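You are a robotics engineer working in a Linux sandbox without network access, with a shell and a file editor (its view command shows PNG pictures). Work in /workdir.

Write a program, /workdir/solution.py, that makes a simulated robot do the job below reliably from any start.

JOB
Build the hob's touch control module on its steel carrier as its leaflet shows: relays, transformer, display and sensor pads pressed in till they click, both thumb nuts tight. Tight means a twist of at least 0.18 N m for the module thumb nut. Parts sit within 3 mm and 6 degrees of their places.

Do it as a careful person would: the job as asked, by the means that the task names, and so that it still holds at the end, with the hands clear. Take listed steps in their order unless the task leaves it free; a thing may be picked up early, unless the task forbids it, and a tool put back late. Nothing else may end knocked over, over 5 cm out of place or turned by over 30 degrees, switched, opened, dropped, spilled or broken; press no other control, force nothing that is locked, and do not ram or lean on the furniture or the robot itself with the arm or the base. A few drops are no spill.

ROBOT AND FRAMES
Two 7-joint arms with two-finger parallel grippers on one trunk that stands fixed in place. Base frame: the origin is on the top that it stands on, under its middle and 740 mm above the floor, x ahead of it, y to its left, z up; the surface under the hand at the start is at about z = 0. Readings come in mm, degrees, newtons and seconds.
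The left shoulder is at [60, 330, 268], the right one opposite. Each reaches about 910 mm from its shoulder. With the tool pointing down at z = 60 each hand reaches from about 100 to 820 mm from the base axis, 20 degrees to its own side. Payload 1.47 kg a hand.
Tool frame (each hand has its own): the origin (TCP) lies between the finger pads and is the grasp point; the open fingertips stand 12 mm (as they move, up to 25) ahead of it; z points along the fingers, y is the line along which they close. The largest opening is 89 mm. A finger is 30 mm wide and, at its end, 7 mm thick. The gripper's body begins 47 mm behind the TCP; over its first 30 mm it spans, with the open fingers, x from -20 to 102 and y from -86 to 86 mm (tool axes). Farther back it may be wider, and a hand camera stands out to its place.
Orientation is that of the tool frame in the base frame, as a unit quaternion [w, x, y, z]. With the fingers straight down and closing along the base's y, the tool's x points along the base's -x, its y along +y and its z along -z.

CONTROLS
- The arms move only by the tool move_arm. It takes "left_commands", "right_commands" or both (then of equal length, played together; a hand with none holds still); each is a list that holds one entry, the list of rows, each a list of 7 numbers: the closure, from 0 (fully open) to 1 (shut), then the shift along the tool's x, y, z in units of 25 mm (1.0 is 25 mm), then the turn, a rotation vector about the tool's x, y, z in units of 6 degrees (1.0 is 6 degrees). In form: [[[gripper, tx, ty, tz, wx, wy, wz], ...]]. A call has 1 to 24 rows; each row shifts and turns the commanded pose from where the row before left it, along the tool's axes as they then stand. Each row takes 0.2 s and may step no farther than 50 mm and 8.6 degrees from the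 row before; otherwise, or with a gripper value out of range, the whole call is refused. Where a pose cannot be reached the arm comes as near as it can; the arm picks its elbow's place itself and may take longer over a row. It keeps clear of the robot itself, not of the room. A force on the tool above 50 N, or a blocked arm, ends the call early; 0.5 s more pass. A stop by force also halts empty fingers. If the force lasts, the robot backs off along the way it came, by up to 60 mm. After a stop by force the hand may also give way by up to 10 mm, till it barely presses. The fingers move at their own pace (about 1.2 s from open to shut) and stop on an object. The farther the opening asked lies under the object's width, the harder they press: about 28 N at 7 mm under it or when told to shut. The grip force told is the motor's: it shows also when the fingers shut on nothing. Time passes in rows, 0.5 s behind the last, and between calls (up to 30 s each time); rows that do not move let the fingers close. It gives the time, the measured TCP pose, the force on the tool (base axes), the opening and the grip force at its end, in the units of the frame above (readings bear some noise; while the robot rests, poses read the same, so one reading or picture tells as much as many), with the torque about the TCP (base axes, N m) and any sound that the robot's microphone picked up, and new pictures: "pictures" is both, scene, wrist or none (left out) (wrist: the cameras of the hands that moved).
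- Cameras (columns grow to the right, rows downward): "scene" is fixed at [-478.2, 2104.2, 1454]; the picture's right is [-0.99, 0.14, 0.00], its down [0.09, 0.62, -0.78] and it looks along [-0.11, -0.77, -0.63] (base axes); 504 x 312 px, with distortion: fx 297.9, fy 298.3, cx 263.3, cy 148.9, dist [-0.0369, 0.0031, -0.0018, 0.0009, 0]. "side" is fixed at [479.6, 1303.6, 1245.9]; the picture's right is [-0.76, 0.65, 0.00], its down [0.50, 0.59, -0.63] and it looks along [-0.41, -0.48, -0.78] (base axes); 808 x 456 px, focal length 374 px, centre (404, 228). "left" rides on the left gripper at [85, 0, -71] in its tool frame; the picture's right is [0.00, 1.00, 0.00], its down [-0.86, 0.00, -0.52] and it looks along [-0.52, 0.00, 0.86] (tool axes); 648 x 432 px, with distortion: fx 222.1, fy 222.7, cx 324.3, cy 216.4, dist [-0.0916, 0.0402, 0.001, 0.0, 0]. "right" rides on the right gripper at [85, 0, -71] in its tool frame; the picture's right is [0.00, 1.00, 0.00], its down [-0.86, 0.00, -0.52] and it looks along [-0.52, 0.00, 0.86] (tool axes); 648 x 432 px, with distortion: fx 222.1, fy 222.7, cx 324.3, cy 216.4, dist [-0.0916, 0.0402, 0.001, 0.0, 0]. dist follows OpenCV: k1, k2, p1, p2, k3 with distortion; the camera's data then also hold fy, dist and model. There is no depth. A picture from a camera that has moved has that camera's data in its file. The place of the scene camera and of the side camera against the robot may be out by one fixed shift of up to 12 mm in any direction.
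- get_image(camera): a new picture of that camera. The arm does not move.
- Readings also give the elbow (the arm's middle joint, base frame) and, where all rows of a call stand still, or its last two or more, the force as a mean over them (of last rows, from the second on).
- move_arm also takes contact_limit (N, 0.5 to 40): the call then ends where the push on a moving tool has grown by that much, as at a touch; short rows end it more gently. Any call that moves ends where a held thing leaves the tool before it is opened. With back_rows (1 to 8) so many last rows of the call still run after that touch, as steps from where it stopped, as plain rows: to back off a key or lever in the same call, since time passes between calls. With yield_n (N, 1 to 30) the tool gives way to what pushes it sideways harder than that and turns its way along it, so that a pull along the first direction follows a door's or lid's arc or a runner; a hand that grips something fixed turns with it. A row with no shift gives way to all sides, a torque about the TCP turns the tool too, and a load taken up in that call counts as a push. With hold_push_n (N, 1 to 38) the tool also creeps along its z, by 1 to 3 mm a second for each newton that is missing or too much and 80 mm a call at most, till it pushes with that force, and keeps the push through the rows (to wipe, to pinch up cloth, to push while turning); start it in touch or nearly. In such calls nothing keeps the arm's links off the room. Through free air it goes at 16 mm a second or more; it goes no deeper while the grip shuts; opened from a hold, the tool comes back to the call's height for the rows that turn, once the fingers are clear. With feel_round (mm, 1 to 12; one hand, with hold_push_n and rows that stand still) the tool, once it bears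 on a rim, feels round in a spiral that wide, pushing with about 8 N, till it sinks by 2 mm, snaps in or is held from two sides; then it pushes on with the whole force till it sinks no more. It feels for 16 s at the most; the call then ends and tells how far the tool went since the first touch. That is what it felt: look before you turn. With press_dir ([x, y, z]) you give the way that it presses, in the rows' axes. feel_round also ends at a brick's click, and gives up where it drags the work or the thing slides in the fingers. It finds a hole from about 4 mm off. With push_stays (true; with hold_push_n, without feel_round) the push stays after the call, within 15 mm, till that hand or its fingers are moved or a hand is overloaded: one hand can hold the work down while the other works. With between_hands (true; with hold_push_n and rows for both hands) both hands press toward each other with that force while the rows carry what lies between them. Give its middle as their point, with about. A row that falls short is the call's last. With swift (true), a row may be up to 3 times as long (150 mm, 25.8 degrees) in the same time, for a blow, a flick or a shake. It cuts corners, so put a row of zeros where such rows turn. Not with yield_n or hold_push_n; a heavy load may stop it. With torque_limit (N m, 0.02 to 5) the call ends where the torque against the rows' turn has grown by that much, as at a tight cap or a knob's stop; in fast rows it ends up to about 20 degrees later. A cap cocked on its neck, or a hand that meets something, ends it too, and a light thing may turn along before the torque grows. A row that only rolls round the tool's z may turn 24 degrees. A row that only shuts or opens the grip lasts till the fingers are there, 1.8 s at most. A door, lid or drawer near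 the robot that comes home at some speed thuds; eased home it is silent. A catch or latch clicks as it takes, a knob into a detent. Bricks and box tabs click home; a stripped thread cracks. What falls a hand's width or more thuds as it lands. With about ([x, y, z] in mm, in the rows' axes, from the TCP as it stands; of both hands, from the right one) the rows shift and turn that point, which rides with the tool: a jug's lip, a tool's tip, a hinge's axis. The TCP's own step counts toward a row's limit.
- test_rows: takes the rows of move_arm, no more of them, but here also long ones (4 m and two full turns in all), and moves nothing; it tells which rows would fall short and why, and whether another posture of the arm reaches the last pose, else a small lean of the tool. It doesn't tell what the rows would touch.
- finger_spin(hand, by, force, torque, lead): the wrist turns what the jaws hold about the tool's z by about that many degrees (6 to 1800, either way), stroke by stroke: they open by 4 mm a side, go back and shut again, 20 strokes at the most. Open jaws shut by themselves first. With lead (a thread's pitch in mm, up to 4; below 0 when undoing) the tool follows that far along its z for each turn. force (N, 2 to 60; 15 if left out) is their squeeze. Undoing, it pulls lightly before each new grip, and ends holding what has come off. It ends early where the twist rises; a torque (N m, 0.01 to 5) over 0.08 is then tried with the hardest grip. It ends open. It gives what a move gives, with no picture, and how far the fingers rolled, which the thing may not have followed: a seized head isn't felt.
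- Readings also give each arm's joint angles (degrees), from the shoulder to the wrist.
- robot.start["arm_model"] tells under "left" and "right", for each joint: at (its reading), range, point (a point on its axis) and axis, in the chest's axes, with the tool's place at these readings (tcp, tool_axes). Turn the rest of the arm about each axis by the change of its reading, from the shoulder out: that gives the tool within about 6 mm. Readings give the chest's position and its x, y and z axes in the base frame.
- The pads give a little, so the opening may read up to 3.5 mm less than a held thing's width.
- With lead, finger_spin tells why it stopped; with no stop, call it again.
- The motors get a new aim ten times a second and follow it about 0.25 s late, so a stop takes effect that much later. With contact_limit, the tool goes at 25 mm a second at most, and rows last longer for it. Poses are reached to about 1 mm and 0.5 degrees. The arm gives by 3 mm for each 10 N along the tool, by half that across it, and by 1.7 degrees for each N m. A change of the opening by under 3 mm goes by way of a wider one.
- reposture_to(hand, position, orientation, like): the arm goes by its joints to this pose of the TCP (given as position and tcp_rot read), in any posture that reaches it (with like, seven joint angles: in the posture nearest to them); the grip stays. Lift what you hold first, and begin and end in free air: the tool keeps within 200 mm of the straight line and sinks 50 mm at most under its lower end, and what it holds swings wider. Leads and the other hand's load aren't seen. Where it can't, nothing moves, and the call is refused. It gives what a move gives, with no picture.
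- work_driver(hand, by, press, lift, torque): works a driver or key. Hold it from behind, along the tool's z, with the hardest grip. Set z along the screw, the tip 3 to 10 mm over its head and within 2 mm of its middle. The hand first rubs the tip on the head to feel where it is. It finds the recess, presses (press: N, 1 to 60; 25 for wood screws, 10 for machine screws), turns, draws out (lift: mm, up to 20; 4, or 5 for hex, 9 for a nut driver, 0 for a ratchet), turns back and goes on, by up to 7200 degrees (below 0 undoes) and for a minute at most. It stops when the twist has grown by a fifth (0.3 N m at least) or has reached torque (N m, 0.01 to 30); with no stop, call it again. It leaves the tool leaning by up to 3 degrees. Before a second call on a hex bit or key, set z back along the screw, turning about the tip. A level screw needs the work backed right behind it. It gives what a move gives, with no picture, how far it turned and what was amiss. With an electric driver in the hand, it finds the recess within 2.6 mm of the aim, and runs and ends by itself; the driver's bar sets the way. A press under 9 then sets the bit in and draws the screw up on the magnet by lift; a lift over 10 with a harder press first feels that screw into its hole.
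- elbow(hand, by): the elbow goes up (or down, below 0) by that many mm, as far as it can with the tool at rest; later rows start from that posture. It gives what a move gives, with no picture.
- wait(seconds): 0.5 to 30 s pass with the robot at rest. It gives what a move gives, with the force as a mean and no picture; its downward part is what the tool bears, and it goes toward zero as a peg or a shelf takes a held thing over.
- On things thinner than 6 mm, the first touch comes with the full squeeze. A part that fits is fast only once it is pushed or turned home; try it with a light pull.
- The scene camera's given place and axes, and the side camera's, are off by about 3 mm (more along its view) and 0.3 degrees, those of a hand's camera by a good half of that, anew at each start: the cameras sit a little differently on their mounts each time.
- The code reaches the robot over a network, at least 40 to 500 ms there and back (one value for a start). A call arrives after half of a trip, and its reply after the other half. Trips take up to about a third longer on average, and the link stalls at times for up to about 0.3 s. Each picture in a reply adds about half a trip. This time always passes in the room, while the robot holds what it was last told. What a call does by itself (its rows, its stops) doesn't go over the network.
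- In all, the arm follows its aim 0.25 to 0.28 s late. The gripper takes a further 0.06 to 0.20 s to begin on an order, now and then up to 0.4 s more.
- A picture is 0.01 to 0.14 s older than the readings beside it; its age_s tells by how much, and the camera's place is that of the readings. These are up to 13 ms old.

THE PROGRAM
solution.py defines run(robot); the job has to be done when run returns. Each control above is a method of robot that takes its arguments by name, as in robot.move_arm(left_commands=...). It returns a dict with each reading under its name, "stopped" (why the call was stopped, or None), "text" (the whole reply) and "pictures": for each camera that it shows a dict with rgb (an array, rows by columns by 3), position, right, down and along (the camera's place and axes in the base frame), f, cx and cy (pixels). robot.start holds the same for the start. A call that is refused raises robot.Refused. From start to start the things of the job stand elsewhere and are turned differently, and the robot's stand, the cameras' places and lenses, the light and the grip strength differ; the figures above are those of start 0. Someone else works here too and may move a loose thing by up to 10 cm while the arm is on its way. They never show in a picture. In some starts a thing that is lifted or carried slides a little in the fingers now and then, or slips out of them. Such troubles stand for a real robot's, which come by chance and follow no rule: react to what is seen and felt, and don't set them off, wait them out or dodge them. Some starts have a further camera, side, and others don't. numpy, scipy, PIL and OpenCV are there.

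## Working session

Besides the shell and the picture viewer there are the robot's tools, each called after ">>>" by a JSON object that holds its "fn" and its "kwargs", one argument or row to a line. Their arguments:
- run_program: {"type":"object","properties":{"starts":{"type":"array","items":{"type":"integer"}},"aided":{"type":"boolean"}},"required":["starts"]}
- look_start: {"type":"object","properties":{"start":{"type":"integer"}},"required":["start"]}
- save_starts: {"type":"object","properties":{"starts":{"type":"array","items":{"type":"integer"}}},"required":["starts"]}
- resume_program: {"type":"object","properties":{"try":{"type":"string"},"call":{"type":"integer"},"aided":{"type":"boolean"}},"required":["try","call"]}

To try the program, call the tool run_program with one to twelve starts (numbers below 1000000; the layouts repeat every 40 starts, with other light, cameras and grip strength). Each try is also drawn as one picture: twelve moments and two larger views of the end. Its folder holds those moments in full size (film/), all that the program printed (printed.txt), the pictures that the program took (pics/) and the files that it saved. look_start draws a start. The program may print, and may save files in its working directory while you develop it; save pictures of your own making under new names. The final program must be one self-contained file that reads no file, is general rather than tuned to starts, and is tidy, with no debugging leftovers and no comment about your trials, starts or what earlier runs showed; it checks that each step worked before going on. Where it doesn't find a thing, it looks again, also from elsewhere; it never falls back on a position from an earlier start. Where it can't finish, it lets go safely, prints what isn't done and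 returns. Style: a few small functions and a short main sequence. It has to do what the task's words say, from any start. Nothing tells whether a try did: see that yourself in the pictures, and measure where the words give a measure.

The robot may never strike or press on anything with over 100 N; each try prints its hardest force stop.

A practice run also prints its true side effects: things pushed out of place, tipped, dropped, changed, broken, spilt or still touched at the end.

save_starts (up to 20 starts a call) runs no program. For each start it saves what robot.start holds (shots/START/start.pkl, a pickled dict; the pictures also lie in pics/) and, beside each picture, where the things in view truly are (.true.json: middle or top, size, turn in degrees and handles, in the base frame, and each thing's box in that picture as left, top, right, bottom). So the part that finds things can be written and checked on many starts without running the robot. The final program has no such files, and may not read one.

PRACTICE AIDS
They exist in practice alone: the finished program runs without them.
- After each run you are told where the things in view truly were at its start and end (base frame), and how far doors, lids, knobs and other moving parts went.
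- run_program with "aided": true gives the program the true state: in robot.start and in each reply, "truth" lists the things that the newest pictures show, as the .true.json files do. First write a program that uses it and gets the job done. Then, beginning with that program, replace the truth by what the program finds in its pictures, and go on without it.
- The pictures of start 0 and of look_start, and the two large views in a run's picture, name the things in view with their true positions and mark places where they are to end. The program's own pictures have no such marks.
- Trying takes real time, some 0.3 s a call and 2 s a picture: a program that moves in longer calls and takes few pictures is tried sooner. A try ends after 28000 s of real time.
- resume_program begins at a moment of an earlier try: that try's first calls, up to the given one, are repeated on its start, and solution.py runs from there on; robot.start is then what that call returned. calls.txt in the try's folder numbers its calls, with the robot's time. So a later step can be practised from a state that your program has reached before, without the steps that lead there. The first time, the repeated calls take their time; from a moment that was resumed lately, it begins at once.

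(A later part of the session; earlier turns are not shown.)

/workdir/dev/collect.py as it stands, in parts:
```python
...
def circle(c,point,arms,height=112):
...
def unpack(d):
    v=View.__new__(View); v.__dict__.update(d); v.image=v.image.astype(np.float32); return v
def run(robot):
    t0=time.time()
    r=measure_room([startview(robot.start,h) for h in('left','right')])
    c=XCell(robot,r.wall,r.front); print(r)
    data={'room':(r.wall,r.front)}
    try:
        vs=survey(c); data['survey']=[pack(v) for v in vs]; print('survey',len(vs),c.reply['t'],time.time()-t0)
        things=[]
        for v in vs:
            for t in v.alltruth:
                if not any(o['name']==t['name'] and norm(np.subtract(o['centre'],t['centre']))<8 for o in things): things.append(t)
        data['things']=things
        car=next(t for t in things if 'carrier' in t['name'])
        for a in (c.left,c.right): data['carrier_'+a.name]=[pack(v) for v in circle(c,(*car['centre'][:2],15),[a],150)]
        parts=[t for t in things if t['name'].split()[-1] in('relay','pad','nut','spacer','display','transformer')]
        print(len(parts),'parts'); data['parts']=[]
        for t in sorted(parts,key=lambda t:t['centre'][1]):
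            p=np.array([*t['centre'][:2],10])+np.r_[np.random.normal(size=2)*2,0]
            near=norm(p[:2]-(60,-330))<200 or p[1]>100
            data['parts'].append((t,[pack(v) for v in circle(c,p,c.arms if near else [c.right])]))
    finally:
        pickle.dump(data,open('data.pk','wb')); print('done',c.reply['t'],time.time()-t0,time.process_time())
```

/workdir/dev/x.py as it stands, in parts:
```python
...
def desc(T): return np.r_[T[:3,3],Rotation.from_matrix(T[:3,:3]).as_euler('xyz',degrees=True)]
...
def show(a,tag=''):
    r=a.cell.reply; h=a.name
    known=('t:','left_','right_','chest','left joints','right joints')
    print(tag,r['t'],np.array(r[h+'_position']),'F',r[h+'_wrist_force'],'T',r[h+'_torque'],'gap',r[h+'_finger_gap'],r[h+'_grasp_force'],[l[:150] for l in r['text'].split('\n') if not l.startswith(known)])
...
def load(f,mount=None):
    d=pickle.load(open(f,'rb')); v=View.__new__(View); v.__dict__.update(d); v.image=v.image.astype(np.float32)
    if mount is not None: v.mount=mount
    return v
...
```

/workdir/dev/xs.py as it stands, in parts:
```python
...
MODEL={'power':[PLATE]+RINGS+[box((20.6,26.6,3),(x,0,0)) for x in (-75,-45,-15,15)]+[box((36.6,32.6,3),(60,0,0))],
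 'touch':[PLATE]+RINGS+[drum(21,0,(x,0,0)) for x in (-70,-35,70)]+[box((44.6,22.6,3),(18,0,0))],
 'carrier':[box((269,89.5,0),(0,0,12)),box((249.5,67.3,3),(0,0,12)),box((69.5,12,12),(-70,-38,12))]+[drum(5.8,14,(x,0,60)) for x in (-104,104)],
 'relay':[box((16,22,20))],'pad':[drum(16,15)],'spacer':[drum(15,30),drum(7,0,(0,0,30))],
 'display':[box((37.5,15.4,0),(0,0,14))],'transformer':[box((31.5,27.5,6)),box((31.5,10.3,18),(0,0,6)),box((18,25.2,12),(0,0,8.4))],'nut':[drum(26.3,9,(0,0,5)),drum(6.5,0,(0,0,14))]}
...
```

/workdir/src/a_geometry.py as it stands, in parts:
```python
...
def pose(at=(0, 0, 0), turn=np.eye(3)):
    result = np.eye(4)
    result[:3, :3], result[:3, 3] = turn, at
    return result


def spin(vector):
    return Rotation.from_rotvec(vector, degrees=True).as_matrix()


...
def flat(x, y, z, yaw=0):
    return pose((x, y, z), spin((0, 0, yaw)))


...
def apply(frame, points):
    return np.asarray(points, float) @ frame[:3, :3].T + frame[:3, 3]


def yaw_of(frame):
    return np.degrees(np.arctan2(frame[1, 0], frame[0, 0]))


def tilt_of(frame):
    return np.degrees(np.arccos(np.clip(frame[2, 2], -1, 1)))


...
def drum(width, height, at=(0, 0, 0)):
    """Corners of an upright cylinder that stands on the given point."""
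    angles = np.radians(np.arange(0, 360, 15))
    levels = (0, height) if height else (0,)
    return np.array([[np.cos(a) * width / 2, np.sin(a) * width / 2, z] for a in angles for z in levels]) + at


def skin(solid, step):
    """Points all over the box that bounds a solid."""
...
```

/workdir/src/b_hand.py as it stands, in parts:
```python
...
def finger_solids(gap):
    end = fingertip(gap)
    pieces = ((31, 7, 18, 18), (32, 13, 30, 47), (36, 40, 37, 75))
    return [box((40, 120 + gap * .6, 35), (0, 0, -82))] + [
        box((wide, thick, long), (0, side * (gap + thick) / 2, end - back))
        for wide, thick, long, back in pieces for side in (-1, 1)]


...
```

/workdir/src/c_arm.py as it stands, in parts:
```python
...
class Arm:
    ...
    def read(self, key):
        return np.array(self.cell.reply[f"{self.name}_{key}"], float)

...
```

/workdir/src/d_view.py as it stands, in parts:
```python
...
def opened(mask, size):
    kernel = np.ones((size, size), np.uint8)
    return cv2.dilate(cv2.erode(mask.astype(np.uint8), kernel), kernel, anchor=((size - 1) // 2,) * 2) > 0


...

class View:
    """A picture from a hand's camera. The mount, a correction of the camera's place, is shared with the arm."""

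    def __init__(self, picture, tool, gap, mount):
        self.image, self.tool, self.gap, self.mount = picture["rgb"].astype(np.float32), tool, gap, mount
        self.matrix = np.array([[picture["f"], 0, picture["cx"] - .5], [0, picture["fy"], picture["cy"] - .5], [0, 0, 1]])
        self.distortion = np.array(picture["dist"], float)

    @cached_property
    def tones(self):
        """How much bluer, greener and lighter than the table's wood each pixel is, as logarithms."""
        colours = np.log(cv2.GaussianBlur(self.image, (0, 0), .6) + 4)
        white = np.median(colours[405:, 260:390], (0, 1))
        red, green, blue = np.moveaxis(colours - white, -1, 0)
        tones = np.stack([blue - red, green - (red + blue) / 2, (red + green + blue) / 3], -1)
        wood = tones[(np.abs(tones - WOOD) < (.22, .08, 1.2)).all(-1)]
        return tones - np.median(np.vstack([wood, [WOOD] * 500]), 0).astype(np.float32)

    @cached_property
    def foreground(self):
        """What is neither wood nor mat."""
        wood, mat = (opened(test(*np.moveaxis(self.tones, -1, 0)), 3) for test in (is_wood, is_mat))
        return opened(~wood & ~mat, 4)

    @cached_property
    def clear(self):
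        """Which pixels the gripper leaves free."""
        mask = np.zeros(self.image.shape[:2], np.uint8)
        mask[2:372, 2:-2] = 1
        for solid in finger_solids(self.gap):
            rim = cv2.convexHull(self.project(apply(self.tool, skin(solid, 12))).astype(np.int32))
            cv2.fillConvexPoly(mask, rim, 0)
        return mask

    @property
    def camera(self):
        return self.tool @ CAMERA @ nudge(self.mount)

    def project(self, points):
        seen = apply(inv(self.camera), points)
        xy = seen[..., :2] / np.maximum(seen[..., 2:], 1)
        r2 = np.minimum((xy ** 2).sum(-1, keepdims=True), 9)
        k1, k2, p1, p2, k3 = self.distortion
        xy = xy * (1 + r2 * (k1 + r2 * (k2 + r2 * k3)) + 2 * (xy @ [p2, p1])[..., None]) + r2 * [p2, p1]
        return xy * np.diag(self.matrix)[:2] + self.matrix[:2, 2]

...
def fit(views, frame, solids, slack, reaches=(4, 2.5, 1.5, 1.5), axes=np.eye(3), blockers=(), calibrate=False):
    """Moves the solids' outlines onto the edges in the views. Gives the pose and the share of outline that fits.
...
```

View /workdir/pics/a.png

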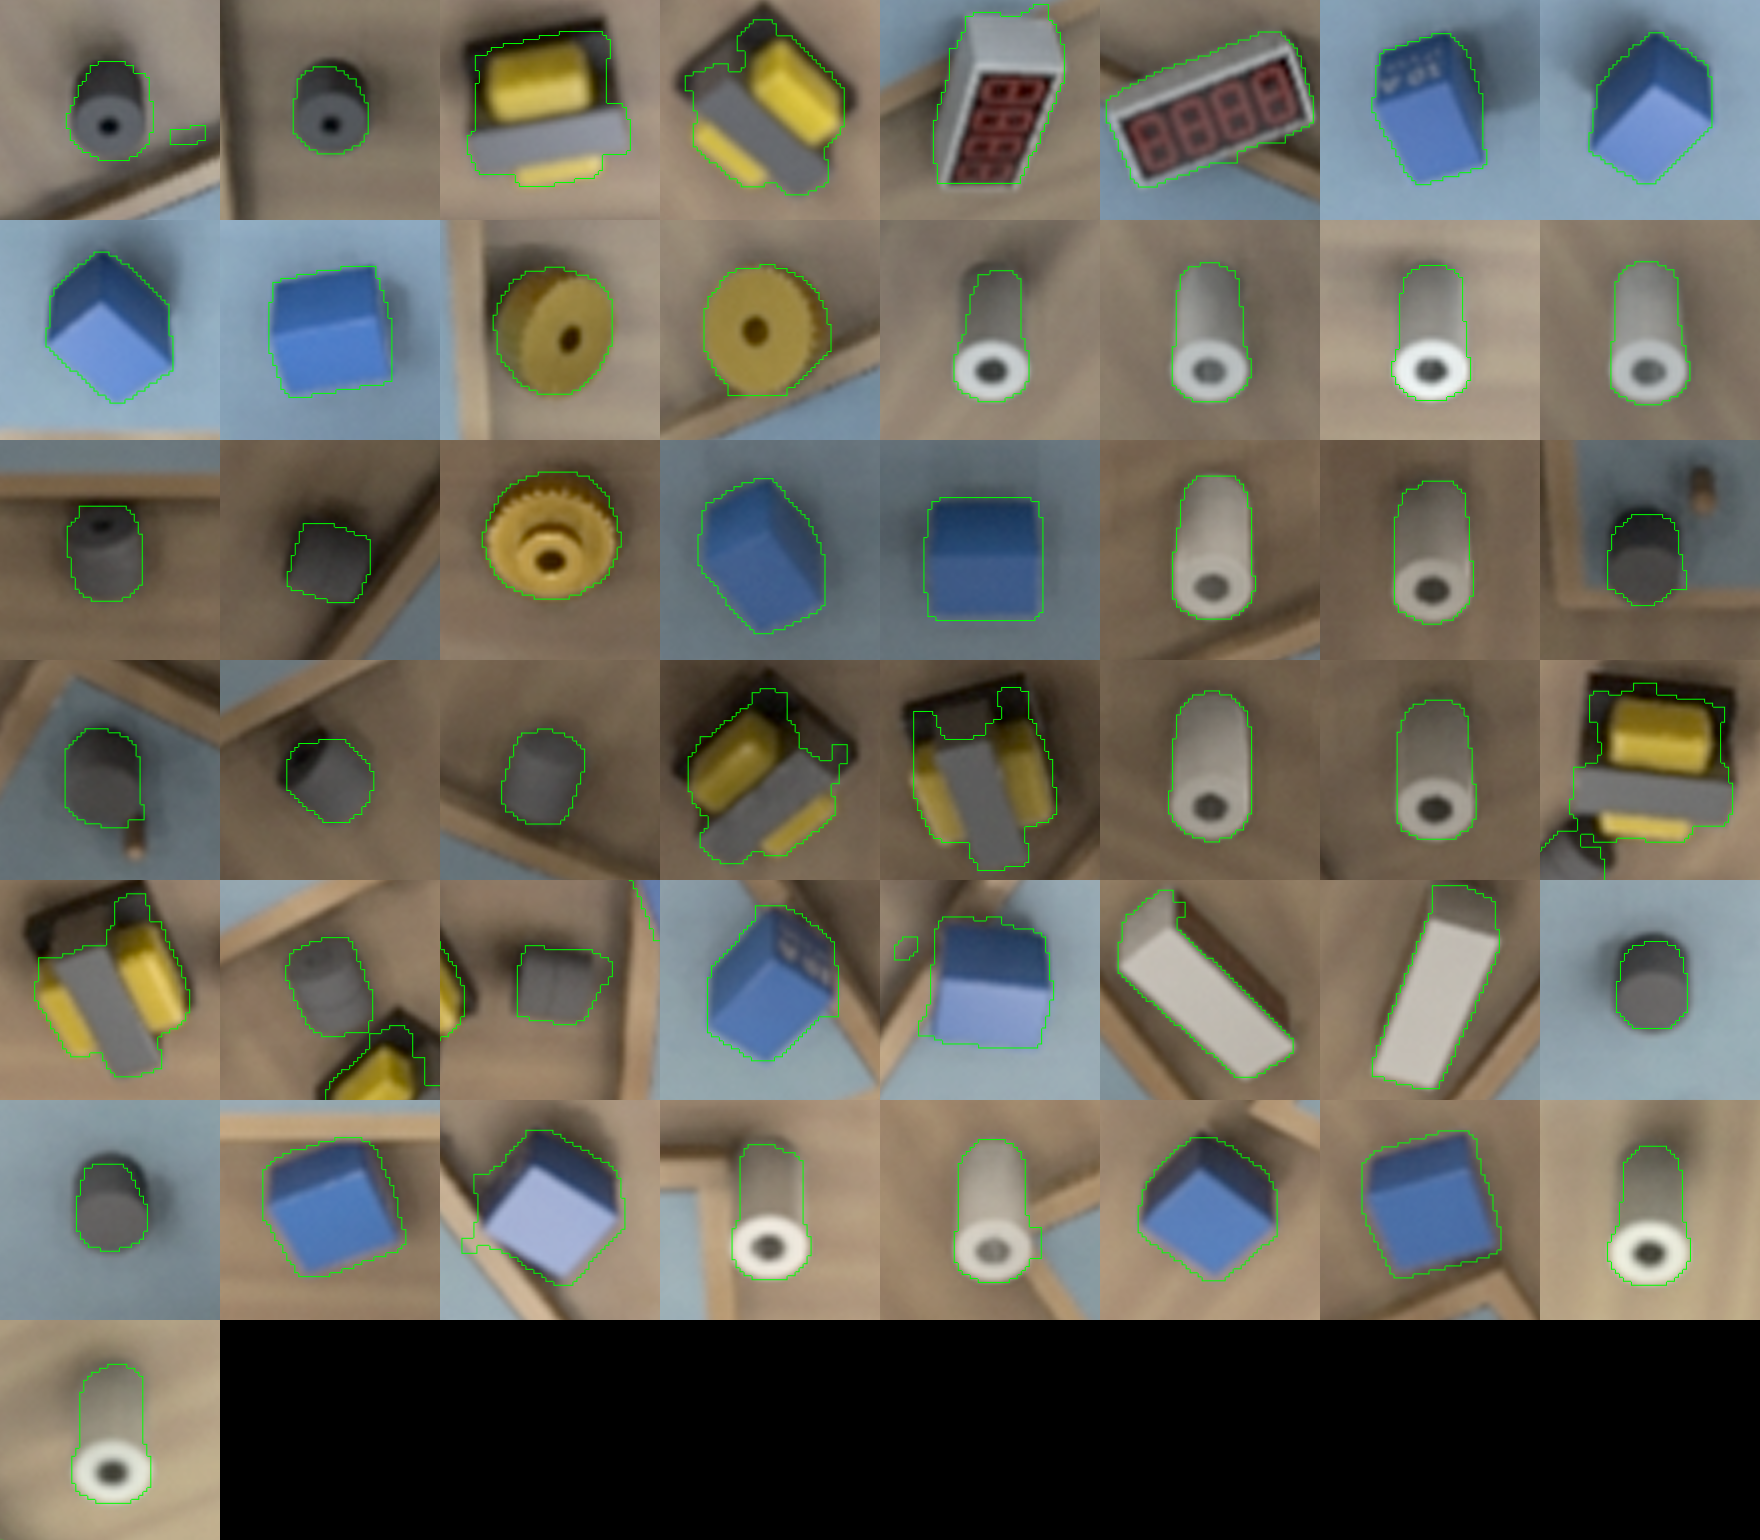

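```bash
cd /workdir; python - <<'E'
s=open('src/d_view.py').read()
a=s.index('    @cached_property\n    def foreground'); b=s.index('    @cached_property\n    def clear')
s=s[:a]+'''    @cached_property
    def foreground(self):
        """What is neither wood nor mat."""
        light = np.clip(128 + 40 * self.tones[..., 2], 0, 255).astype(np.uint8)
        black = light < cv2.medianBlur(light, 71) - 36.0
        return opened(~opened(self.where(is_wood), 3) & ~opened(self.where(is_mat), 3) | black, 4)

'''+s[b:]
a=s.index('    @cached_property\n    def clear'); b=s.index('    @property\n    def camera')
s=s[:a]+'''    @cached_property
    def clear(self):
        """Which pixels the gripper leaves free."""
        frame = np.zeros(self.image.shape[:2], bool)
        frame[2:372, 2:-2] = True
        return frame & ~self.covered(self.tool, [skin(solid, 12) for solid in finger_solids(self.gap)], 0)

    def where(self, test):
        return test(*np.moveaxis(self.tones, -1, 0))

    def covered(self, frame, solids, grow):
        """The pixels on which the solids show."""
        mask = np.zeros(self.image.shape[:2], np.uint8)
        for solid in solids:
            cv2.fillConvexPoly(mask, cv2.convexHull(np.round(self.project(apply(frame, solid))).astype(np.int32)), 1)
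        return cv2.dilate(mask, np.ones((2 * grow + 1,) * 2)) > 0

    def pick(self, image, points):
        """The image's values where the points show; zero outside it."""
        pixels = self.project(points).astype(np.float32)
        return cv2.remap(image.astype(np.float32), pixels[..., 0], pixels[..., 1], cv2.INTER_LINEAR)

'''+s[b:]
s=s.replace('''class View:''','''def is_blue(blue, green, light):
    return (blue > .92) | (blue > .5) & (green < -.07)


def is_yellow(blue, green, light):
    return (blue < -.4) & (green > .15)


def is_grey(blue, green, light):
    return (blue < .7) & (green < .15)


def is_not_blue(blue, green, light):
    return blue < .8


class View:''')
open('src/d_view.py','w').write(s)
E
cat > src/e_parts.py <<'E'
# ---------------------------------------------------------------- the small parts and how they are found

@dataclass(eq=False)
class Kind:
    name: str
    solids: list
    lines: tuple = ()
    colour: callable = is_not_blue

    @cached_property
    def corners(self):
        return np.vstack(self.solids)

    @cached_property
    def middle(self):
        return (self.corners.min(0) + self.corners.max(0)) / 2

    @cached_property
    def outlines(self):
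        return [*self.solids, *self.lines]


@dataclass(eq=False)
class Thing:
    kind: Kind
    pose: np.ndarray
    score: float = 0.0

    @property
    def solids(self):
        return self.kind.solids

    @property
    def middle(self):
        return apply(self.pose, self.kind.middle)


RELAY = Kind("relay", [box((16, 22, 20))], colour=is_blue)
TRANSFORMER = Kind("transformer", [box((31.5, 27.5, 6)), box((31.5, 10.3, 18), (0, 0, 6)), box((18, 25.2, 12), (0, 0, 8.4))])
SPACER = Kind("spacer", [drum(15, 30)], [drum(7, 0, (0, 0, z)) for z in (0, 30)], is_grey)
NUT = Kind("thumb nut", [drum(26.3, 9, (0, 0, 5)), drum(12.5, 5)], [drum(6.5, 0, (0, 0, z)) for z in (0, 14)], is_yellow)
DISPLAY = Kind("display", [box((40, 18, 14))], [box((37.5, 15.4, 0), (0, 0, 14))], is_grey)
PAD = Kind("sensor pad", [drum(16, 15)], colour=is_grey)
MAT_TOP = 9
SLICE = 11.5


def chart(low, high, z, cell):
    """A level grid of points."""
    x, y = np.meshgrid(np.arange(low[0], high[0], cell), np.arange(low[1], high[1], cell), indexing="ij")
    return np.stack([x, y, np.full(x.shape, float(z))], -1)


def patches(mask):
    """The connected patches of a mask, the largest first."""
    count, labels = cv2.connectedComponents(mask.astype(np.uint8))
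    return [labels == label for label in np.argsort(-np.bincount(labels.ravel())[1:]) + 1]


def agreed(views, masks, known, points, share):
    """Which points show within the masks, in that share of the views that can tell."""
    told = np.array([view.pick(free, points) > .5 for view, free in zip(views, known)])
    votes = np.array([view.pick(mask, points) > .5 for view, mask in zip(views, masks)]) & told
    return (votes.sum(0) >= 2) & (votes.sum(0) >= share * told.sum(0))


def tangents(view, mask, known, middle):
    """Planes from the camera that touch the mask's patch at that point, as rows of outward normal and offset."""
    eye = view.camera[:3, 3]
    sight, pixel = (middle - eye) / norm(middle - eye), view.project(middle)
    reach = norm(view.project(middle + 30 * spin((0, 0, 90)) @ sight * (1, 1, 0) / max(norm(sight[:2]), .01)) - pixel)
    window = cv2.circle(np.zeros(mask.shape, np.uint8), np.round(pixel).astype(int), int(1.3 * reach) + 4, 1, -1) > 0
    rims = cv2.findContours((mask & known & window).astype(np.uint8), cv2.RETR_EXTERNAL, cv2.CHAIN_APPROX_NONE)[0]
    rims = [rim[:, 0] for rim in rims if cv2.pointPolygonTest(rim, pixel.tolist(), True) > -reach / 8]
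    if not rims:
        return np.zeros((0, 4))
    rim = np.vstack(rims)
    rays, ways = view.rays(rim), drum(2, 0) @ Rotation.align_vectors(sight, (0, 0, 1))[0].as_matrix().T
    slopes = rays @ ways.T / (rays @ sight)[:, None]
    normals = ways - slopes.max(0)[:, None] * sight
    normals /= norm(normals, axis=1, keepdims=True)
    columns, rows = rim[slopes.argmax(0)].T
    return np.c_[normals, normals @ eye][cv2.erode((known & window).astype(np.uint8), np.ones((5, 5)))[rows, columns] > 0]


def between_planes(kind, planes):
    """Poses in which the part touches the planes, one for each way of lying, with the mean miss; the best first."""
    normals, offsets, found = planes[:, :3], planes[:, 3], []

    def room(turns):
        return offsets - (normals @ turns @ (kind.corners - kind.middle).T).max(-1)

    def misses(values):
        return np.r_[room(spin(values[3:]) @ turn) - normals @ values[:3], values[3:] / 20]

    for lying in ((0, 0), (45, 0), (90, 0), (135, 0), (180, 0), (0, 90)):
        turns = spin(np.outer(range(0, 360, 15), (0, 0, 1))) @ spin((*lying, 0))
        places = room(turns) @ np.linalg.pinv(normals).T
        best = np.abs(room(turns) - places @ normals.T).sum(1).argmin()
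        turn = turns[best]
        result = least_squares(misses, np.r_[places[best], 0, 0, 0], loss="cauchy", x_scale=(1, 1, 1, 4, 4, 4), max_nfev=20)
        found.append((np.sqrt(2 * result.cost / len(planes)),
                      pose(result.x[:3], spin(result.x[3:]) @ turn) @ flat(*-kind.middle)))
    return sorted(found, key=lambda item: item[0])


def identify(views, known, cells):
    """What stands on these points of the slice: its kind and its likely poses."""
    middle = cells.mean(0)
    near = sorted(zip(views, known), key=lambda pair: norm(pair[0].camera[:3, 3] - middle))
    near = [(view, free) for view, free in near if view.pick(free, cells[None]).mean() > .7][:4]
    blue, yellow = (np.mean([view.pick(view.where(test), cells[None]) for view, _ in near] or 0) for test in (is_blue, is_yellow))
    options = []
    for kind in [RELAY] if blue > .3 else [NUT, TRANSFORMER] if yellow > .1 else [PAD, SPACER, DISPLAY]:
        planes = [tangents(view, view.foreground & view.where(kind.colour), free, middle) for view, free in near]
        if sum(len(some) > 8 for some in planes) >= 2:
            options.append((between_planes(kind, np.vstack(planes)), kind))
    return min(options, key=lambda option: option[0][0][0], default=([], None))


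def find_parts(views, low, high, big_things, share):
    """The things that stand within the bounds, each with the poses that it may have."""
    points, found = chart(low, high, SLICE, 1.5), []
    known = [view.clear.copy() for view in views]

    def explain(thing):
        for view, free in zip(views, known):
            free &= ~view.covered(thing.pose, thing.solids, 2)

    for thing in big_things:
        explain(thing)
    masks = [view.foreground for view in views]
    for _ in range(2):
        for patch in patches(opened(agreed(views, masks, known, points, share), 3)):
            cells = points[patch]
            poses, kind = identify(views, known, cells) if 30 < len(cells) < 1500 else ([], None)
            if poses and poses[0][0] < 1.3:
                found.append((Thing(kind, poses[0][1], poses[0][0]), poses))
                explain(found[-1][0])
    for patch in patches(opened(agreed(views, masks, known, points, share), 3)):
        found.append((Thing(Kind("something", [np.vstack([points[patch] * (1, 1, 0), points[patch] + (0, 0, 14)])]), np.eye(4)), []))
    return found
E
cat > dev/evalparts.py <<'E'
from collect import *
from xs import MODEL
CAR=MODEL['carrier']
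def calibrate(d):
    car=next(t for t in d['things'] if 'carrier' in t['name']); M={}
    for h in('left','right'):
        m=np.zeros(6); vs=[unpack(v) for v in d['carrier_'+h]]
        for v in vs: v.mount=m
        T,q=fit(vs,flat(*car['centre'][:2],0,car['yaw']),CAR,(4,4,.3,.1,.1,2),reaches=(6,4,2.5,1.5,1.5),calibrate=True); M[h]=m
        print('cal',h,m,desc(T),round(q,2),car['centre'],car['yaw'])
    return M
def views(vs,M):
    out=[unpack(v) for v in vs]
    for v in out: v.mount=M[v.hand]
    return out
def bigs(d):
    car=next(t for t in d['things'] if 'carrier' in t['name'])
    return [Thing(Kind('c',[box((272,92,15))]+[drum(8,74,(x,0,0)) for x in(-104,104)]),flat(*car['centre'][:2],0,car['yaw']))]+[Thing(Kind('col',[drum(128,15),drum(92,150)]),flat(60,y,0)) for y in(-330,330)]
if __name__=='__main__':
  for f in sys.argv[1:]:
    d=pickle.load(open(f,'rb')); M=calibrate(d)
    for t,vs in d['parts']:
        vs=views(vs,M); c=np.array(t['centre'])
        if len(vs)<2: continue
        t0=time.time(); found=find_parts(vs,c-60,c+60,bigs(d),1); t1=time.time()-t0
        found.sort(key=lambda f:norm(f[0].middle-c))
        if not found: print('NONE',t); continue
        th,poses=found[0]
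        print(t['name'][-10:],t['tilt'],t['yaw'],'|',th.kind.name,th.middle-c,[(round(float(e),2),int(tilt_of(T))) for e,T in poses[:4]],round(yaw_of(th.pose)),[f[0].kind.name[:5] for f in found[1:]],round(t1,1))
E
cd dev; python evalparts.py ../runs/028_start*/data.pk
```

```text
cal left [ 0.27  1.11 -1.27  0.2   0.08  0.05] [250.89 108.1   -0.02  -0.31   0.08   2.86] 0.83 [251.0, 108.0, 37.0] 3.0
cal right [-0.5   1.13 -1.77  0.15  0.04  0.1 ] [250.95 108.24  -0.02  -0.17  -0.1    2.52] 0.82 [251.0, 108.0, 37.0] 3.0
 thumb nut 0 -81.0 | thumb nut [-0.67 -1.24 -0.55] [(0.36, 10), (0.36, 169), (0.41, 36), (0.41, 143)] -149 [] 0.6
sensor pad 180 -65.0 | sensor pad [ 0.08 -0.15  0.38] [(0.51, 3), (0.51, 176), (0.74, 127), (0.74, 51)] -154 [] 0.9
ransformer 0 -78.0 | transformer [ 1.91 -0.31 -1.49] [(0.77, 95), (0.81, 11), (0.83, 166), (0.84, 104)] 101 ['relay'] 0.7
it display 18 137.0 | display [-0.29  0.43 -0.3 ] [(0.75, 25), (0.75, 154), (0.82, 103), (0.85, 101)] 136 [] 0.9
blue relay 0 81.0 | relay [ 0.01 -0.22  0.23] [(0.55, 87), (0.59, 178), (0.59, 1), (0.86, 94)] -99 [] 0.5
blue relay 0 39.0 | relay [ 0.46 -0.04  0.59] [(0.78, 88), (0.83, 6), (0.83, 173), (0.97, 135)] 42 ['trans'] 1.0
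blue relay 0 126.0 | relay [-0.02 -0.44  0.49] [(0.72, 89), (0.78, 175), (0.78, 4), (0.94, 70)] -55 ['somet'] 0.6
blue relay 0 -138.0 | relay [-0.09 -0.19  0.23] [(0.56, 90), (0.6, 177), (0.6, 2), (0.87, 91)] -138 [] 0.4
 thumb nut 41 -1.0 | thumb nut [-0.36 -1.    0.12] [(0.77, 50), (0.79, 50), (0.79, 50), (0.8, 50)] -162 [] 0.7
ite spacer 0 170.0 | spacer [-0.1   0.2   1.67] [(0.55, 177), (0.55, 2), (0.58, 2), (0.58, 177)] -123 ['somet', 'somet'] 1.0
ite spacer 0 -155.0 | spacer [-0.28  0.52  1.76] [(0.54, 178), (0.54, 1), (0.56, 1), (0.56, 178)] -61 ['space'] 1.4
sensor pad 0 -116.0 | sensor pad [-0.34  0.2  -0.15] [(0.74, 172), (0.74, 7), (0.79, 49), (0.79, 130)] -4 ['senso'] 1.5
sensor pad 0 79.0 | sensor pad [0.15 0.15 0.32] [(0.72, 178), (0.72, 1), (0.78, 51), (0.78, 128)] -171 ['senso'] 1.5
cal left [-0.21  1.11  4.55  0.06 -0.1  -0.19] [ 225.31   92.96    0.01   -0.02   -0.05 -164.89] 0.9 [225.0, 93.0, 37.0] -165.0
cal right [ 0.63 -1.28 -1.44  0.1   0.11  0.06] [ 225.     93.29    0.01    0.02   -0.03 -164.86] 0.89 [225.0, 93.0, 37.0] -165.0
it display 0 -55.0 | display [-0.08  0.44  0.34] [(0.59, 4), (0.59, 175), (0.61, 173), (0.61, 6)] -55 [] 0.9
blue relay 0 -14.0 | relay [ 0.2   0.08 -0.21] [(0.63, 93), (0.67, 4), (0.67, 175), (0.91, 79)] -14 [] 0.5
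sensor pad 90 -82.0 | spacer [-2.1  -0.51 -3.55] [(1.17, 9), (1.17, 170), (1.29, 62), (1.29, 117)] 99 [] 0.9
blue relay 0 30.0 | relay [-0.01  0.23 -0.36] [(0.52, 177), (0.52, 2), (0.57, 91), (0.59, 85)] 31 [] 0.4
ite spacer 0 -40.0 | spacer [-0.19  0.61  1.21] [(0.33, 1), (0.33, 178), (0.38, 178), (0.38, 1)] -114 ['somet'] 0.9
blue relay 0 134.0 | relay [-0.07 -0.02  0.04] [(0.65, 86), (0.67, 5), (0.67, 174), (0.91, 93)] -46 ['somet'] 0.6
sensor pad 0 13.0 | sensor pad [-0.35 -0.55  1.03] [(0.75, 9), (0.75, 170), (0.86, 52), (0.86, 127)] -130 ['somet'] 0.9
sensor pad 93 172.0 | sensor pad [-0.25 -0.55 -0.88] [(0.7, 86), (0.7, 93), (0.73, 166), (0.73, 13)] 11 ['trans'] 1.3
ransformer 0 46.0 | transformer [ 0.23 -0.09  0.07] [(0.67, 9), (0.69, 10), (0.8, 121), (0.88, 87)] -132 ['senso'] 1.3
blue relay 0 -27.0 | relay [0.05 0.22 0.22] [(0.67, 87), (0.71, 3), (0.71, 176), (0.9, 73)] -28 [] 0.5
ite spacer 0 156.0 | spacer [-0.47 -0.3   1.08] [(0.22, 1), (0.22, 178), (0.29, 1), (0.29, 178)] -121 [] 0.9
cal left [-0.31  0.42  2.45  0.01  0.02  0.03] [281.68 125.35   0.02  -0.24   0.06   3.68] 0.86 [282.0, 125.0, 37.0] 4.0
cal right [-0.32  1.29  1.7   0.05 -0.02 -0.  ] [281.58 125.47   0.    -0.09  -0.06   3.66] 0.85 [282.0, 125.0, 37.0] 4.0
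ransformer 0 22.0 | transformer [-0.57 -0.47  1.07] [(0.8, 6), (0.85, 14), (0.86, 90), (0.9, 94)] 24 ['space', 'relay'] 2.1
sensor pad 90 169.0 | sensor pad [-0.97  0.71  0.77] [(1.04, 51), (1.04, 128), (1.07, 14), (1.07, 165)] -40 ['trans', 'relay'] 1.5
blue relay 0 21.0 | relay [0.31 0.14 0.37] [(0.61, 90), (0.63, 90), (0.63, 89), (0.66, 1)] -157 ['senso', 'trans'] 1.5
it display 90 101.0 | display [-0.19  0.48  0.77] [(0.71, 94), (0.91, 136), (0.91, 43), (0.95, 5)] -79 ['somet', 'somet', 'somet', 'somet', 'somet', 'somet'] 0.9
sensor pad 0 134.0 | sensor pad [-0.69 -0.47 -0.21] [(0.55, 171), (0.55, 7), (0.75, 129), (0.75, 50)] 20 ['relay'] 1.0
sensor pad 0 -79.0 | sensor pad [-0.34  0.45  0.92] [(0.88, 47), (0.88, 132), (0.89, 164), (0.89, 15)] -1 [] 0.8
blue relay 90 114.0 | relay [-0.14 -0.18  0.86] [(0.74, 17), (0.74, 162), (0.77, 92), (0.81, 80)] -161 ['somet'] 0.5
ite spacer 0 -93.0 | spacer [ 0.02 -0.6   1.5 ] [(0.78, 179), (0.78, 0), (0.82, 0), (0.82, 179)] -77 [] 0.9
blue relay 90 168.0 | relay [0.38 0.22 0.69] [(0.8, 88), (0.83, 3), (0.83, 176), (0.89, 90)] -103 [] 0.5
 thumb nut 0 -19.0 | thumb nut [ 0.11 -0.33  5.15] [(0.47, 176), (0.47, 2), (0.5, 10), (0.5, 168)] -11 [] 0.7
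blue relay 0 62.0 | relay [-0.15 -0.13  0.33] [(0.82, 91), (0.88, 174), (0.88, 5), (0.96, 47)] -117 ['somet'] 0.6
ite spacer 0 -145.0 | spacer [0.29 0.61 1.87] [(0.51, 178), (0.51, 1), (0.54, 1), (0.54, 178)] -134 [] 0.9
```

```bash
cd /workdir; python - <<'E'
s=open('src/e_parts.py').read()
a=s.index('def between_planes'); b=s.index('def identify')
s=s[:a]+'''def between_planes(kind, planes):
    """Poses in which the part nearly touches the planes: (mean miss, pose, whether it lies flat), the best first."""
    normals, offsets, corners, found = planes[:, :3], planes[:, 3], kind.corners - kind.middle, []

    def room(turns):
        return offsets - (normals @ turns @ corners.T).max(-1)

    def misses(values):
        return np.r_[room(spin(values[3:]) @ turn) - normals @ values[:3], values[3:] / 10]

    def note(place, turn, lies_flat):
        miss = np.sqrt(np.log1p((room(turn) - normals @ place) ** 2).mean())
        found.append((miss, pose(place, turn) @ flat(*-kind.middle), lies_flat))

    for lying in ((0, 0), (45, 0), (90, 0), (135, 0), (180, 0), (0, 90)):
        turns = spin(np.outer(np.arange(144) * 5, (0, 0, 1))) @ spin((*lying, 0))
        heights = np.repeat((0, MAT_TOP), 72) - (corners @ turns[0, 2]).min()
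        left = room(turns) - np.outer(heights, normals[:, 2])
        places = left @ np.linalg.pinv(normals[:, :2]).T
        best = np.abs(left - places @ normals[:, :2].T).sum(1).argmin()
        place, turn = np.r_[places[best], heights[best]], turns[best]
        if sum(lying) % 90 == 0:
            note(place, turn, True)
        values = least_squares(misses, np.r_[place, 0, 0, 0], loss="cauchy", x_scale=(1, 1, 1, 4, 4, 4), max_nfev=20).x
        note(values[:3], spin(values[3:]) @ turn, False)
    return sorted(found, key=lambda item: item[0])


def sharpen(views, kind, guesses, neighbours):
    """The part in that one of the guessed poses which fits the edges best."""
    centred, options = [solid - kind.middle for solid in kind.outlines], []
    for miss, guess, lies_flat in guesses:
        slack = (1.5, 1.5, .3, .1, .1, 5) if lies_flat else (1.5, 1.5, 1.5, 6, 6, 6)
        frame, share = fit(views, guess @ flat(*kind.middle), centred, slack, (2.5, 2, 1.5, 1.5), blockers=neighbours)
        options.append(Thing(kind, frame @ flat(*-kind.middle), share + .08 * lies_flat))
        options[-1].dbg = (miss, lies_flat, share)
    return sorted(options, key=lambda thing: -thing.score)


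'''+s[b:]
s=s.replace('''RELAY = Kind("relay", [box((16, 22, 20))], colour=is_blue)''','''def faces(solid):
    return [solid[solid[:, axis] == bound[axis]] for axis in range(3) for bound in (solid.min(0), solid.max(0))]


def rings(widths, heights):
    return [drum(width, 0, (0, 0, height)) for width in widths for height in heights]


RELAY = Kind("relay", [box((16, 22, 20))], faces(box((16, 22, 20))), is_blue)''')
s=s.replace('''box((18, 25.2, 12), (0, 0, 8.4))])''','''box((18, 25.2, 12), (0, 0, 8.4))],
                   [box((31.5, 10.3, 0), (0, 0, 24))])''')
s=s.replace('[drum(7, 0, (0, 0, z)) for z in (0, 30)]','rings((7, 15), (0, 30))')
s=s.replace('[drum(6.5, 0, (0, 0, z)) for z in (0, 14)]','rings([6.5], (0, 14)) + rings([26.3], (5, 14))')
s=s.replace('[box((37.5, 15.4, 0), (0, 0, 14))], is_grey','faces(box((40, 18, 14))), is_grey')
s=s.replace('[drum(16, 15)], colour=is_grey','[drum(16, 15)], rings([16], (0, 15)), is_grey')
open('src/e_parts.py','w').write(s)
s=open('dev/evalparts.py').read()
s=s[:s.index("        print(t['name'][-10:]")]+'''        t0=time.time(); o=sharpen(vs,th.kind,poses,[f[0] for f in found[1:]]); b=o[0]
        def lie(T): return np.round(np.degrees(np.arccos(np.abs(T[2,:3]))))
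        seen=[];L=[]
        for x in o:
            key=(int(tilt_of(x.pose)),int(np.abs(x.pose[2,:2]).argmax()) if th.kind in(RELAY,DISPLAY) and 30<tilt_of(x.pose)<150 else -1)
            L.append(f"{key[0]}{'xy '[key[1]].strip()}{'F' if x.dbg[1] else ''}:{x.dbg[2]:.2f}/{x.dbg[0]:.2f}")
        print(t['name'][-5:],t['tilt'],int(t['yaw']),'|',th.kind.name[:5],(b.middle-c).round(1),round(yaw_of(b.pose)),*L[:7],round(time.time()-t0,1))
'''
open('dev/evalparts.py','w').write(s)
E
cd dev; python evalparts.py ../runs/028_start*/data.pk | grep -v ^cal
```

```text
b nut 0 -81 | thumb [-0.2 -0.5  0.1] -135 0F:0.74/0.56 0:0.78/0.35 32:0.55/0.59 179F:0.47/0.64 89F:0.40/0.70 101:0.48/0.48 89F:0.40/0.70 3.3
r pad 180 -65 | senso [ 0.3 -0.3 -0.1] -178 179F:0.86/0.59 0F:0.86/0.59 0:0.87/0.51 179:0.86/0.51 90F:0.49/0.79 89F:0.49/0.79 123:0.49/0.76 3.8
ormer 0 -78 | trans [ 0.  -0.   0.7] -77 0F:0.74/0.93 0:0.76/0.81 90:0.57/0.77 150:0.49/0.84 90F:0.39/1.12 165:0.43/1.08 179F:0.33/1.33 3.0
splay 18 137 | displ [-0.1  0.7 -1.6] -47 80yF:0.61/1.13 82y:0.67/0.81 23:0.63/0.74 156:0.63/0.74 23:0.60/0.74 156:0.60/0.74 172F:0.48/1.20 4.7
relay 0 81 | relay [-0.4 -0.2  0.3] 81 2F:0.66/0.62 177F:0.65/0.62 92yF:0.63/0.60 3:0.67/0.59 176:0.67/0.59 3:0.66/0.59 176:0.66/0.59 5.1
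relay 0 39 | relay [ 0.7 -0.2  0.4] 40 2F:0.65/0.86 177F:0.65/0.86 176:0.71/0.83 3:0.71/0.83 91yF:0.57/0.79 87y:0.61/0.78 75xF:0.53/1.19 5.4
relay 0 126 | relay [ 0.  -0.3  0.3] -54 179F:0.80/0.79 0F:0.80/0.79 0:0.84/0.78 179:0.84/0.78 74xF:0.61/1.10 88yF:0.58/0.73 90y:0.63/0.72 4.3
relay 0 -138 | relay [-0.  -0.1  0. ] -138 0F:0.66/0.64 179F:0.66/0.64 90yF:0.63/0.61 1:0.70/0.60 178:0.70/0.60 91y:0.62/0.56 84xF:0.49/1.08 4.2
b nut 41 -1 | thumb [ 0.1 -0.4  0.5] 108 41:0.90/0.77 41:0.88/0.77 41:0.88/0.77 41:0.87/0.77 138:0.55/0.89 146:0.42/0.90 179F:0.34/1.12 4.0
pacer 0 170 | space [-0.1 -0.   0.2] -119 179F:0.95/0.77 0F:0.95/0.77 0:0.95/0.55 0:0.95/1.11 179:0.95/1.11 179:0.95/0.55 66:0.32/1.19 4.2
pacer 0 -155 | space [-0.4  0.1  0.4] -154 1F:0.89/0.79 178F:0.88/0.79 1:0.91/0.54 178:0.91/0.54 1:0.91/0.54 178:0.91/0.54 71:0.40/1.31 4.0
r pad 0 -116 | senso [ 0.2  0.2 -0.2] -168 0F:0.86/0.76 179F:0.86/0.76 179:0.87/0.73 0:0.85/0.73 90F:0.51/0.93 89F:0.51/0.93 90:0.56/0.90 3.7
r pad 0 79 | senso [-0.   0.2 -0.2] 91 179F:0.85/0.75 0F:0.81/0.75 179:0.85/0.72 0:0.84/0.72 89F:0.49/0.93 89F:0.49/0.93 89:0.52/0.90 3.3
splay 0 -55 | displ [0.1 0.3 0.7] -54 3F:0.87/0.61 175F:0.86/0.61 176:0.87/0.59 3:0.87/0.59 175:0.82/0.59 4:0.82/0.59 96yF:0.64/0.81 3.6
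relay 0 -14 | relay [0.2 0.1 0. ] -14 179F:0.83/0.70 0F:0.83/0.70 0:0.83/0.67 179:0.82/0.67 89yF:0.58/0.71 86y:0.61/0.63 90xF:0.48/1.02 3.5
r pad 90 -82 | space [-4.8 -0.   3.4] 101 116:0.56/1.28 63:0.56/1.28 89F:0.31/1.53 89F:0.31/1.53 69:0.36/1.28 0F:0.26/1.75 179F:0.26/1.75 4.6
relay 0 30 | relay [ 0.2  0.2 -0.1] 30 178F:0.72/0.55 1F:0.72/0.55 1:0.73/0.52 178:0.73/0.52 178:0.72/0.52 1:0.72/0.52 89yF:0.63/0.71 4.2
pacer 0 -40 | space [0.  0.5 0.4] 82 0F:0.92/0.56 179F:0.91/0.56 0:0.92/0.33 0:0.91/0.33 179:0.91/0.33 179:0.90/0.33 89F:0.35/1.46 3.8
relay 0 134 | relay [-0.1  0.  -0.1] -47 178F:0.79/0.71 1F:0.78/0.71 1:0.78/0.67 178:0.78/0.67 87yF:0.61/0.71 87y:0.65/0.65 103x:0.59/0.88 3.9
r pad 0 13 | senso [-0.2  0.1 -1.1] 124 0F:0.88/0.84 179F:0.88/0.84 1:0.86/0.74 178:0.84/0.74 138:0.56/0.86 89F:0.40/0.92 90F:0.40/0.92 3.5
r pad 93 172 | senso [-0.3  0.2 -0.2] 4 95:0.88/0.70 84:0.88/0.70 85:0.87/0.77 94F:0.78/0.77 85F:0.78/0.77 94:0.85/0.77 166:0.56/0.72 3.5
ormer 0 46 | trans [0.1 0.3 0. ] 46 0F:0.80/0.76 0:0.81/0.67 0:0.80/0.67 125:0.52/0.86 172F:0.39/1.48 176:0.39/1.03 89F:0.31/1.26 3.5
relay 0 -27 | relay [ 0.1 -0.1  0.2] 153 178F:0.87/0.72 1F:0.87/0.72 177:0.85/0.71 2:0.83/0.71 93yF:0.64/0.69 89xF:0.54/1.06 94y:0.60/0.67 4.2
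pacer 0 156 | space [-0.2 -0.3  0.4] 160 179F:0.95/0.47 0F:0.94/0.47 0:0.93/0.22 179:0.93/0.22 179:0.93/0.23 0:0.91/0.23 80F:0.38/1.44 3.2
ormer 0 22 | trans [-0.3 -0.2  0.5] 23 0F:0.84/0.85 0:0.84/0.80 105:0.53/0.80 138:0.52/0.89 89F:0.44/1.12 161:0.44/0.95 179F:0.33/1.38 3.1
r pad 90 169 | senso [-0.4  1.9 -0.6] -154 74:0.60/1.09 12:0.59/1.07 107:0.57/1.09 166:0.55/1.07 0F:0.44/1.21 179F:0.44/1.21 90F:0.43/1.15 3.9
relay 0 21 | relay [ 0.5 -0.2  0.3] 22 177F:0.77/0.67 2F:0.75/0.67 2:0.77/0.66 177:0.77/0.66 89yF:0.67/0.64 89y:0.63/0.60 90xF:0.47/1.05 3.8
splay 90 101 | displ [-0.4  0.3  0.3] 101 90yF:0.90/0.79 90y:0.90/0.71 165:0.54/0.94 14:0.53/0.94 2F:0.43/1.18 177F:0.43/1.18 134y:0.44/0.91 3.4
r pad 0 134 | senso [-0.4 -0.2 -0.4] 65 179F:0.92/0.62 0F:0.91/0.62 178:0.92/0.55 1:0.90/0.55 90F:0.51/0.82 90F:0.51/0.82 91:0.53/0.80 3.1
r pad 0 -79 | senso [-0.   0.2 -0.2] -51 0F:0.93/0.95 179F:0.92/0.95 179:0.94/0.89 0:0.93/0.89 90F:0.50/1.04 90F:0.50/1.04 94:0.51/1.00 3.0
relay 90 114 | relay [ 0.2 -0.5  0.4] -91 90xF:0.79/0.84 90x:0.76/0.75 8F:0.54/0.86 172F:0.51/0.86 8:0.54/0.79 171:0.54/0.79 87yF:0.44/0.91 4.2
pacer 0 -93 | space [-0.2 -0.9  0.4] -23 178F:0.84/0.94 2F:0.83/0.94 1:0.85/0.78 177:0.85/0.78 177:0.85/0.78 2:0.83/0.78 90F:0.31/1.38 4.0
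relay 90 168 | relay [0.2 0.  0.1] -127 87xF:0.76/0.91 87x:0.76/0.89 8F:0.58/0.87 171F:0.56/0.87 171:0.56/0.83 8:0.56/0.83 89yF:0.41/0.88 3.6
b nut 0 -19 | thumb [ 0.  -0.2  0.2] 70 0F:0.91/0.48 1:0.93/0.48 1:0.90/0.47 178:0.49/0.47 178:0.49/0.49 178:0.48/0.48 178:0.47/0.48 3.5
relay 0 62 | relay [ 0.2 -0.8  0. ] -118 1F:0.76/0.90 178F:0.76/0.90 178:0.80/0.88 1:0.75/0.88 87yF:0.67/0.84 87y:0.69/0.82 72x:0.55/1.02 4.1
pacer 0 -145 | space [0.3 0.5 0.3] 161 0F:0.87/0.77 179F:0.85/0.77 0:0.87/0.51 179:0.86/0.51 179:0.85/0.51 0:0.85/0.51 108:0.44/1.32 3.8
```

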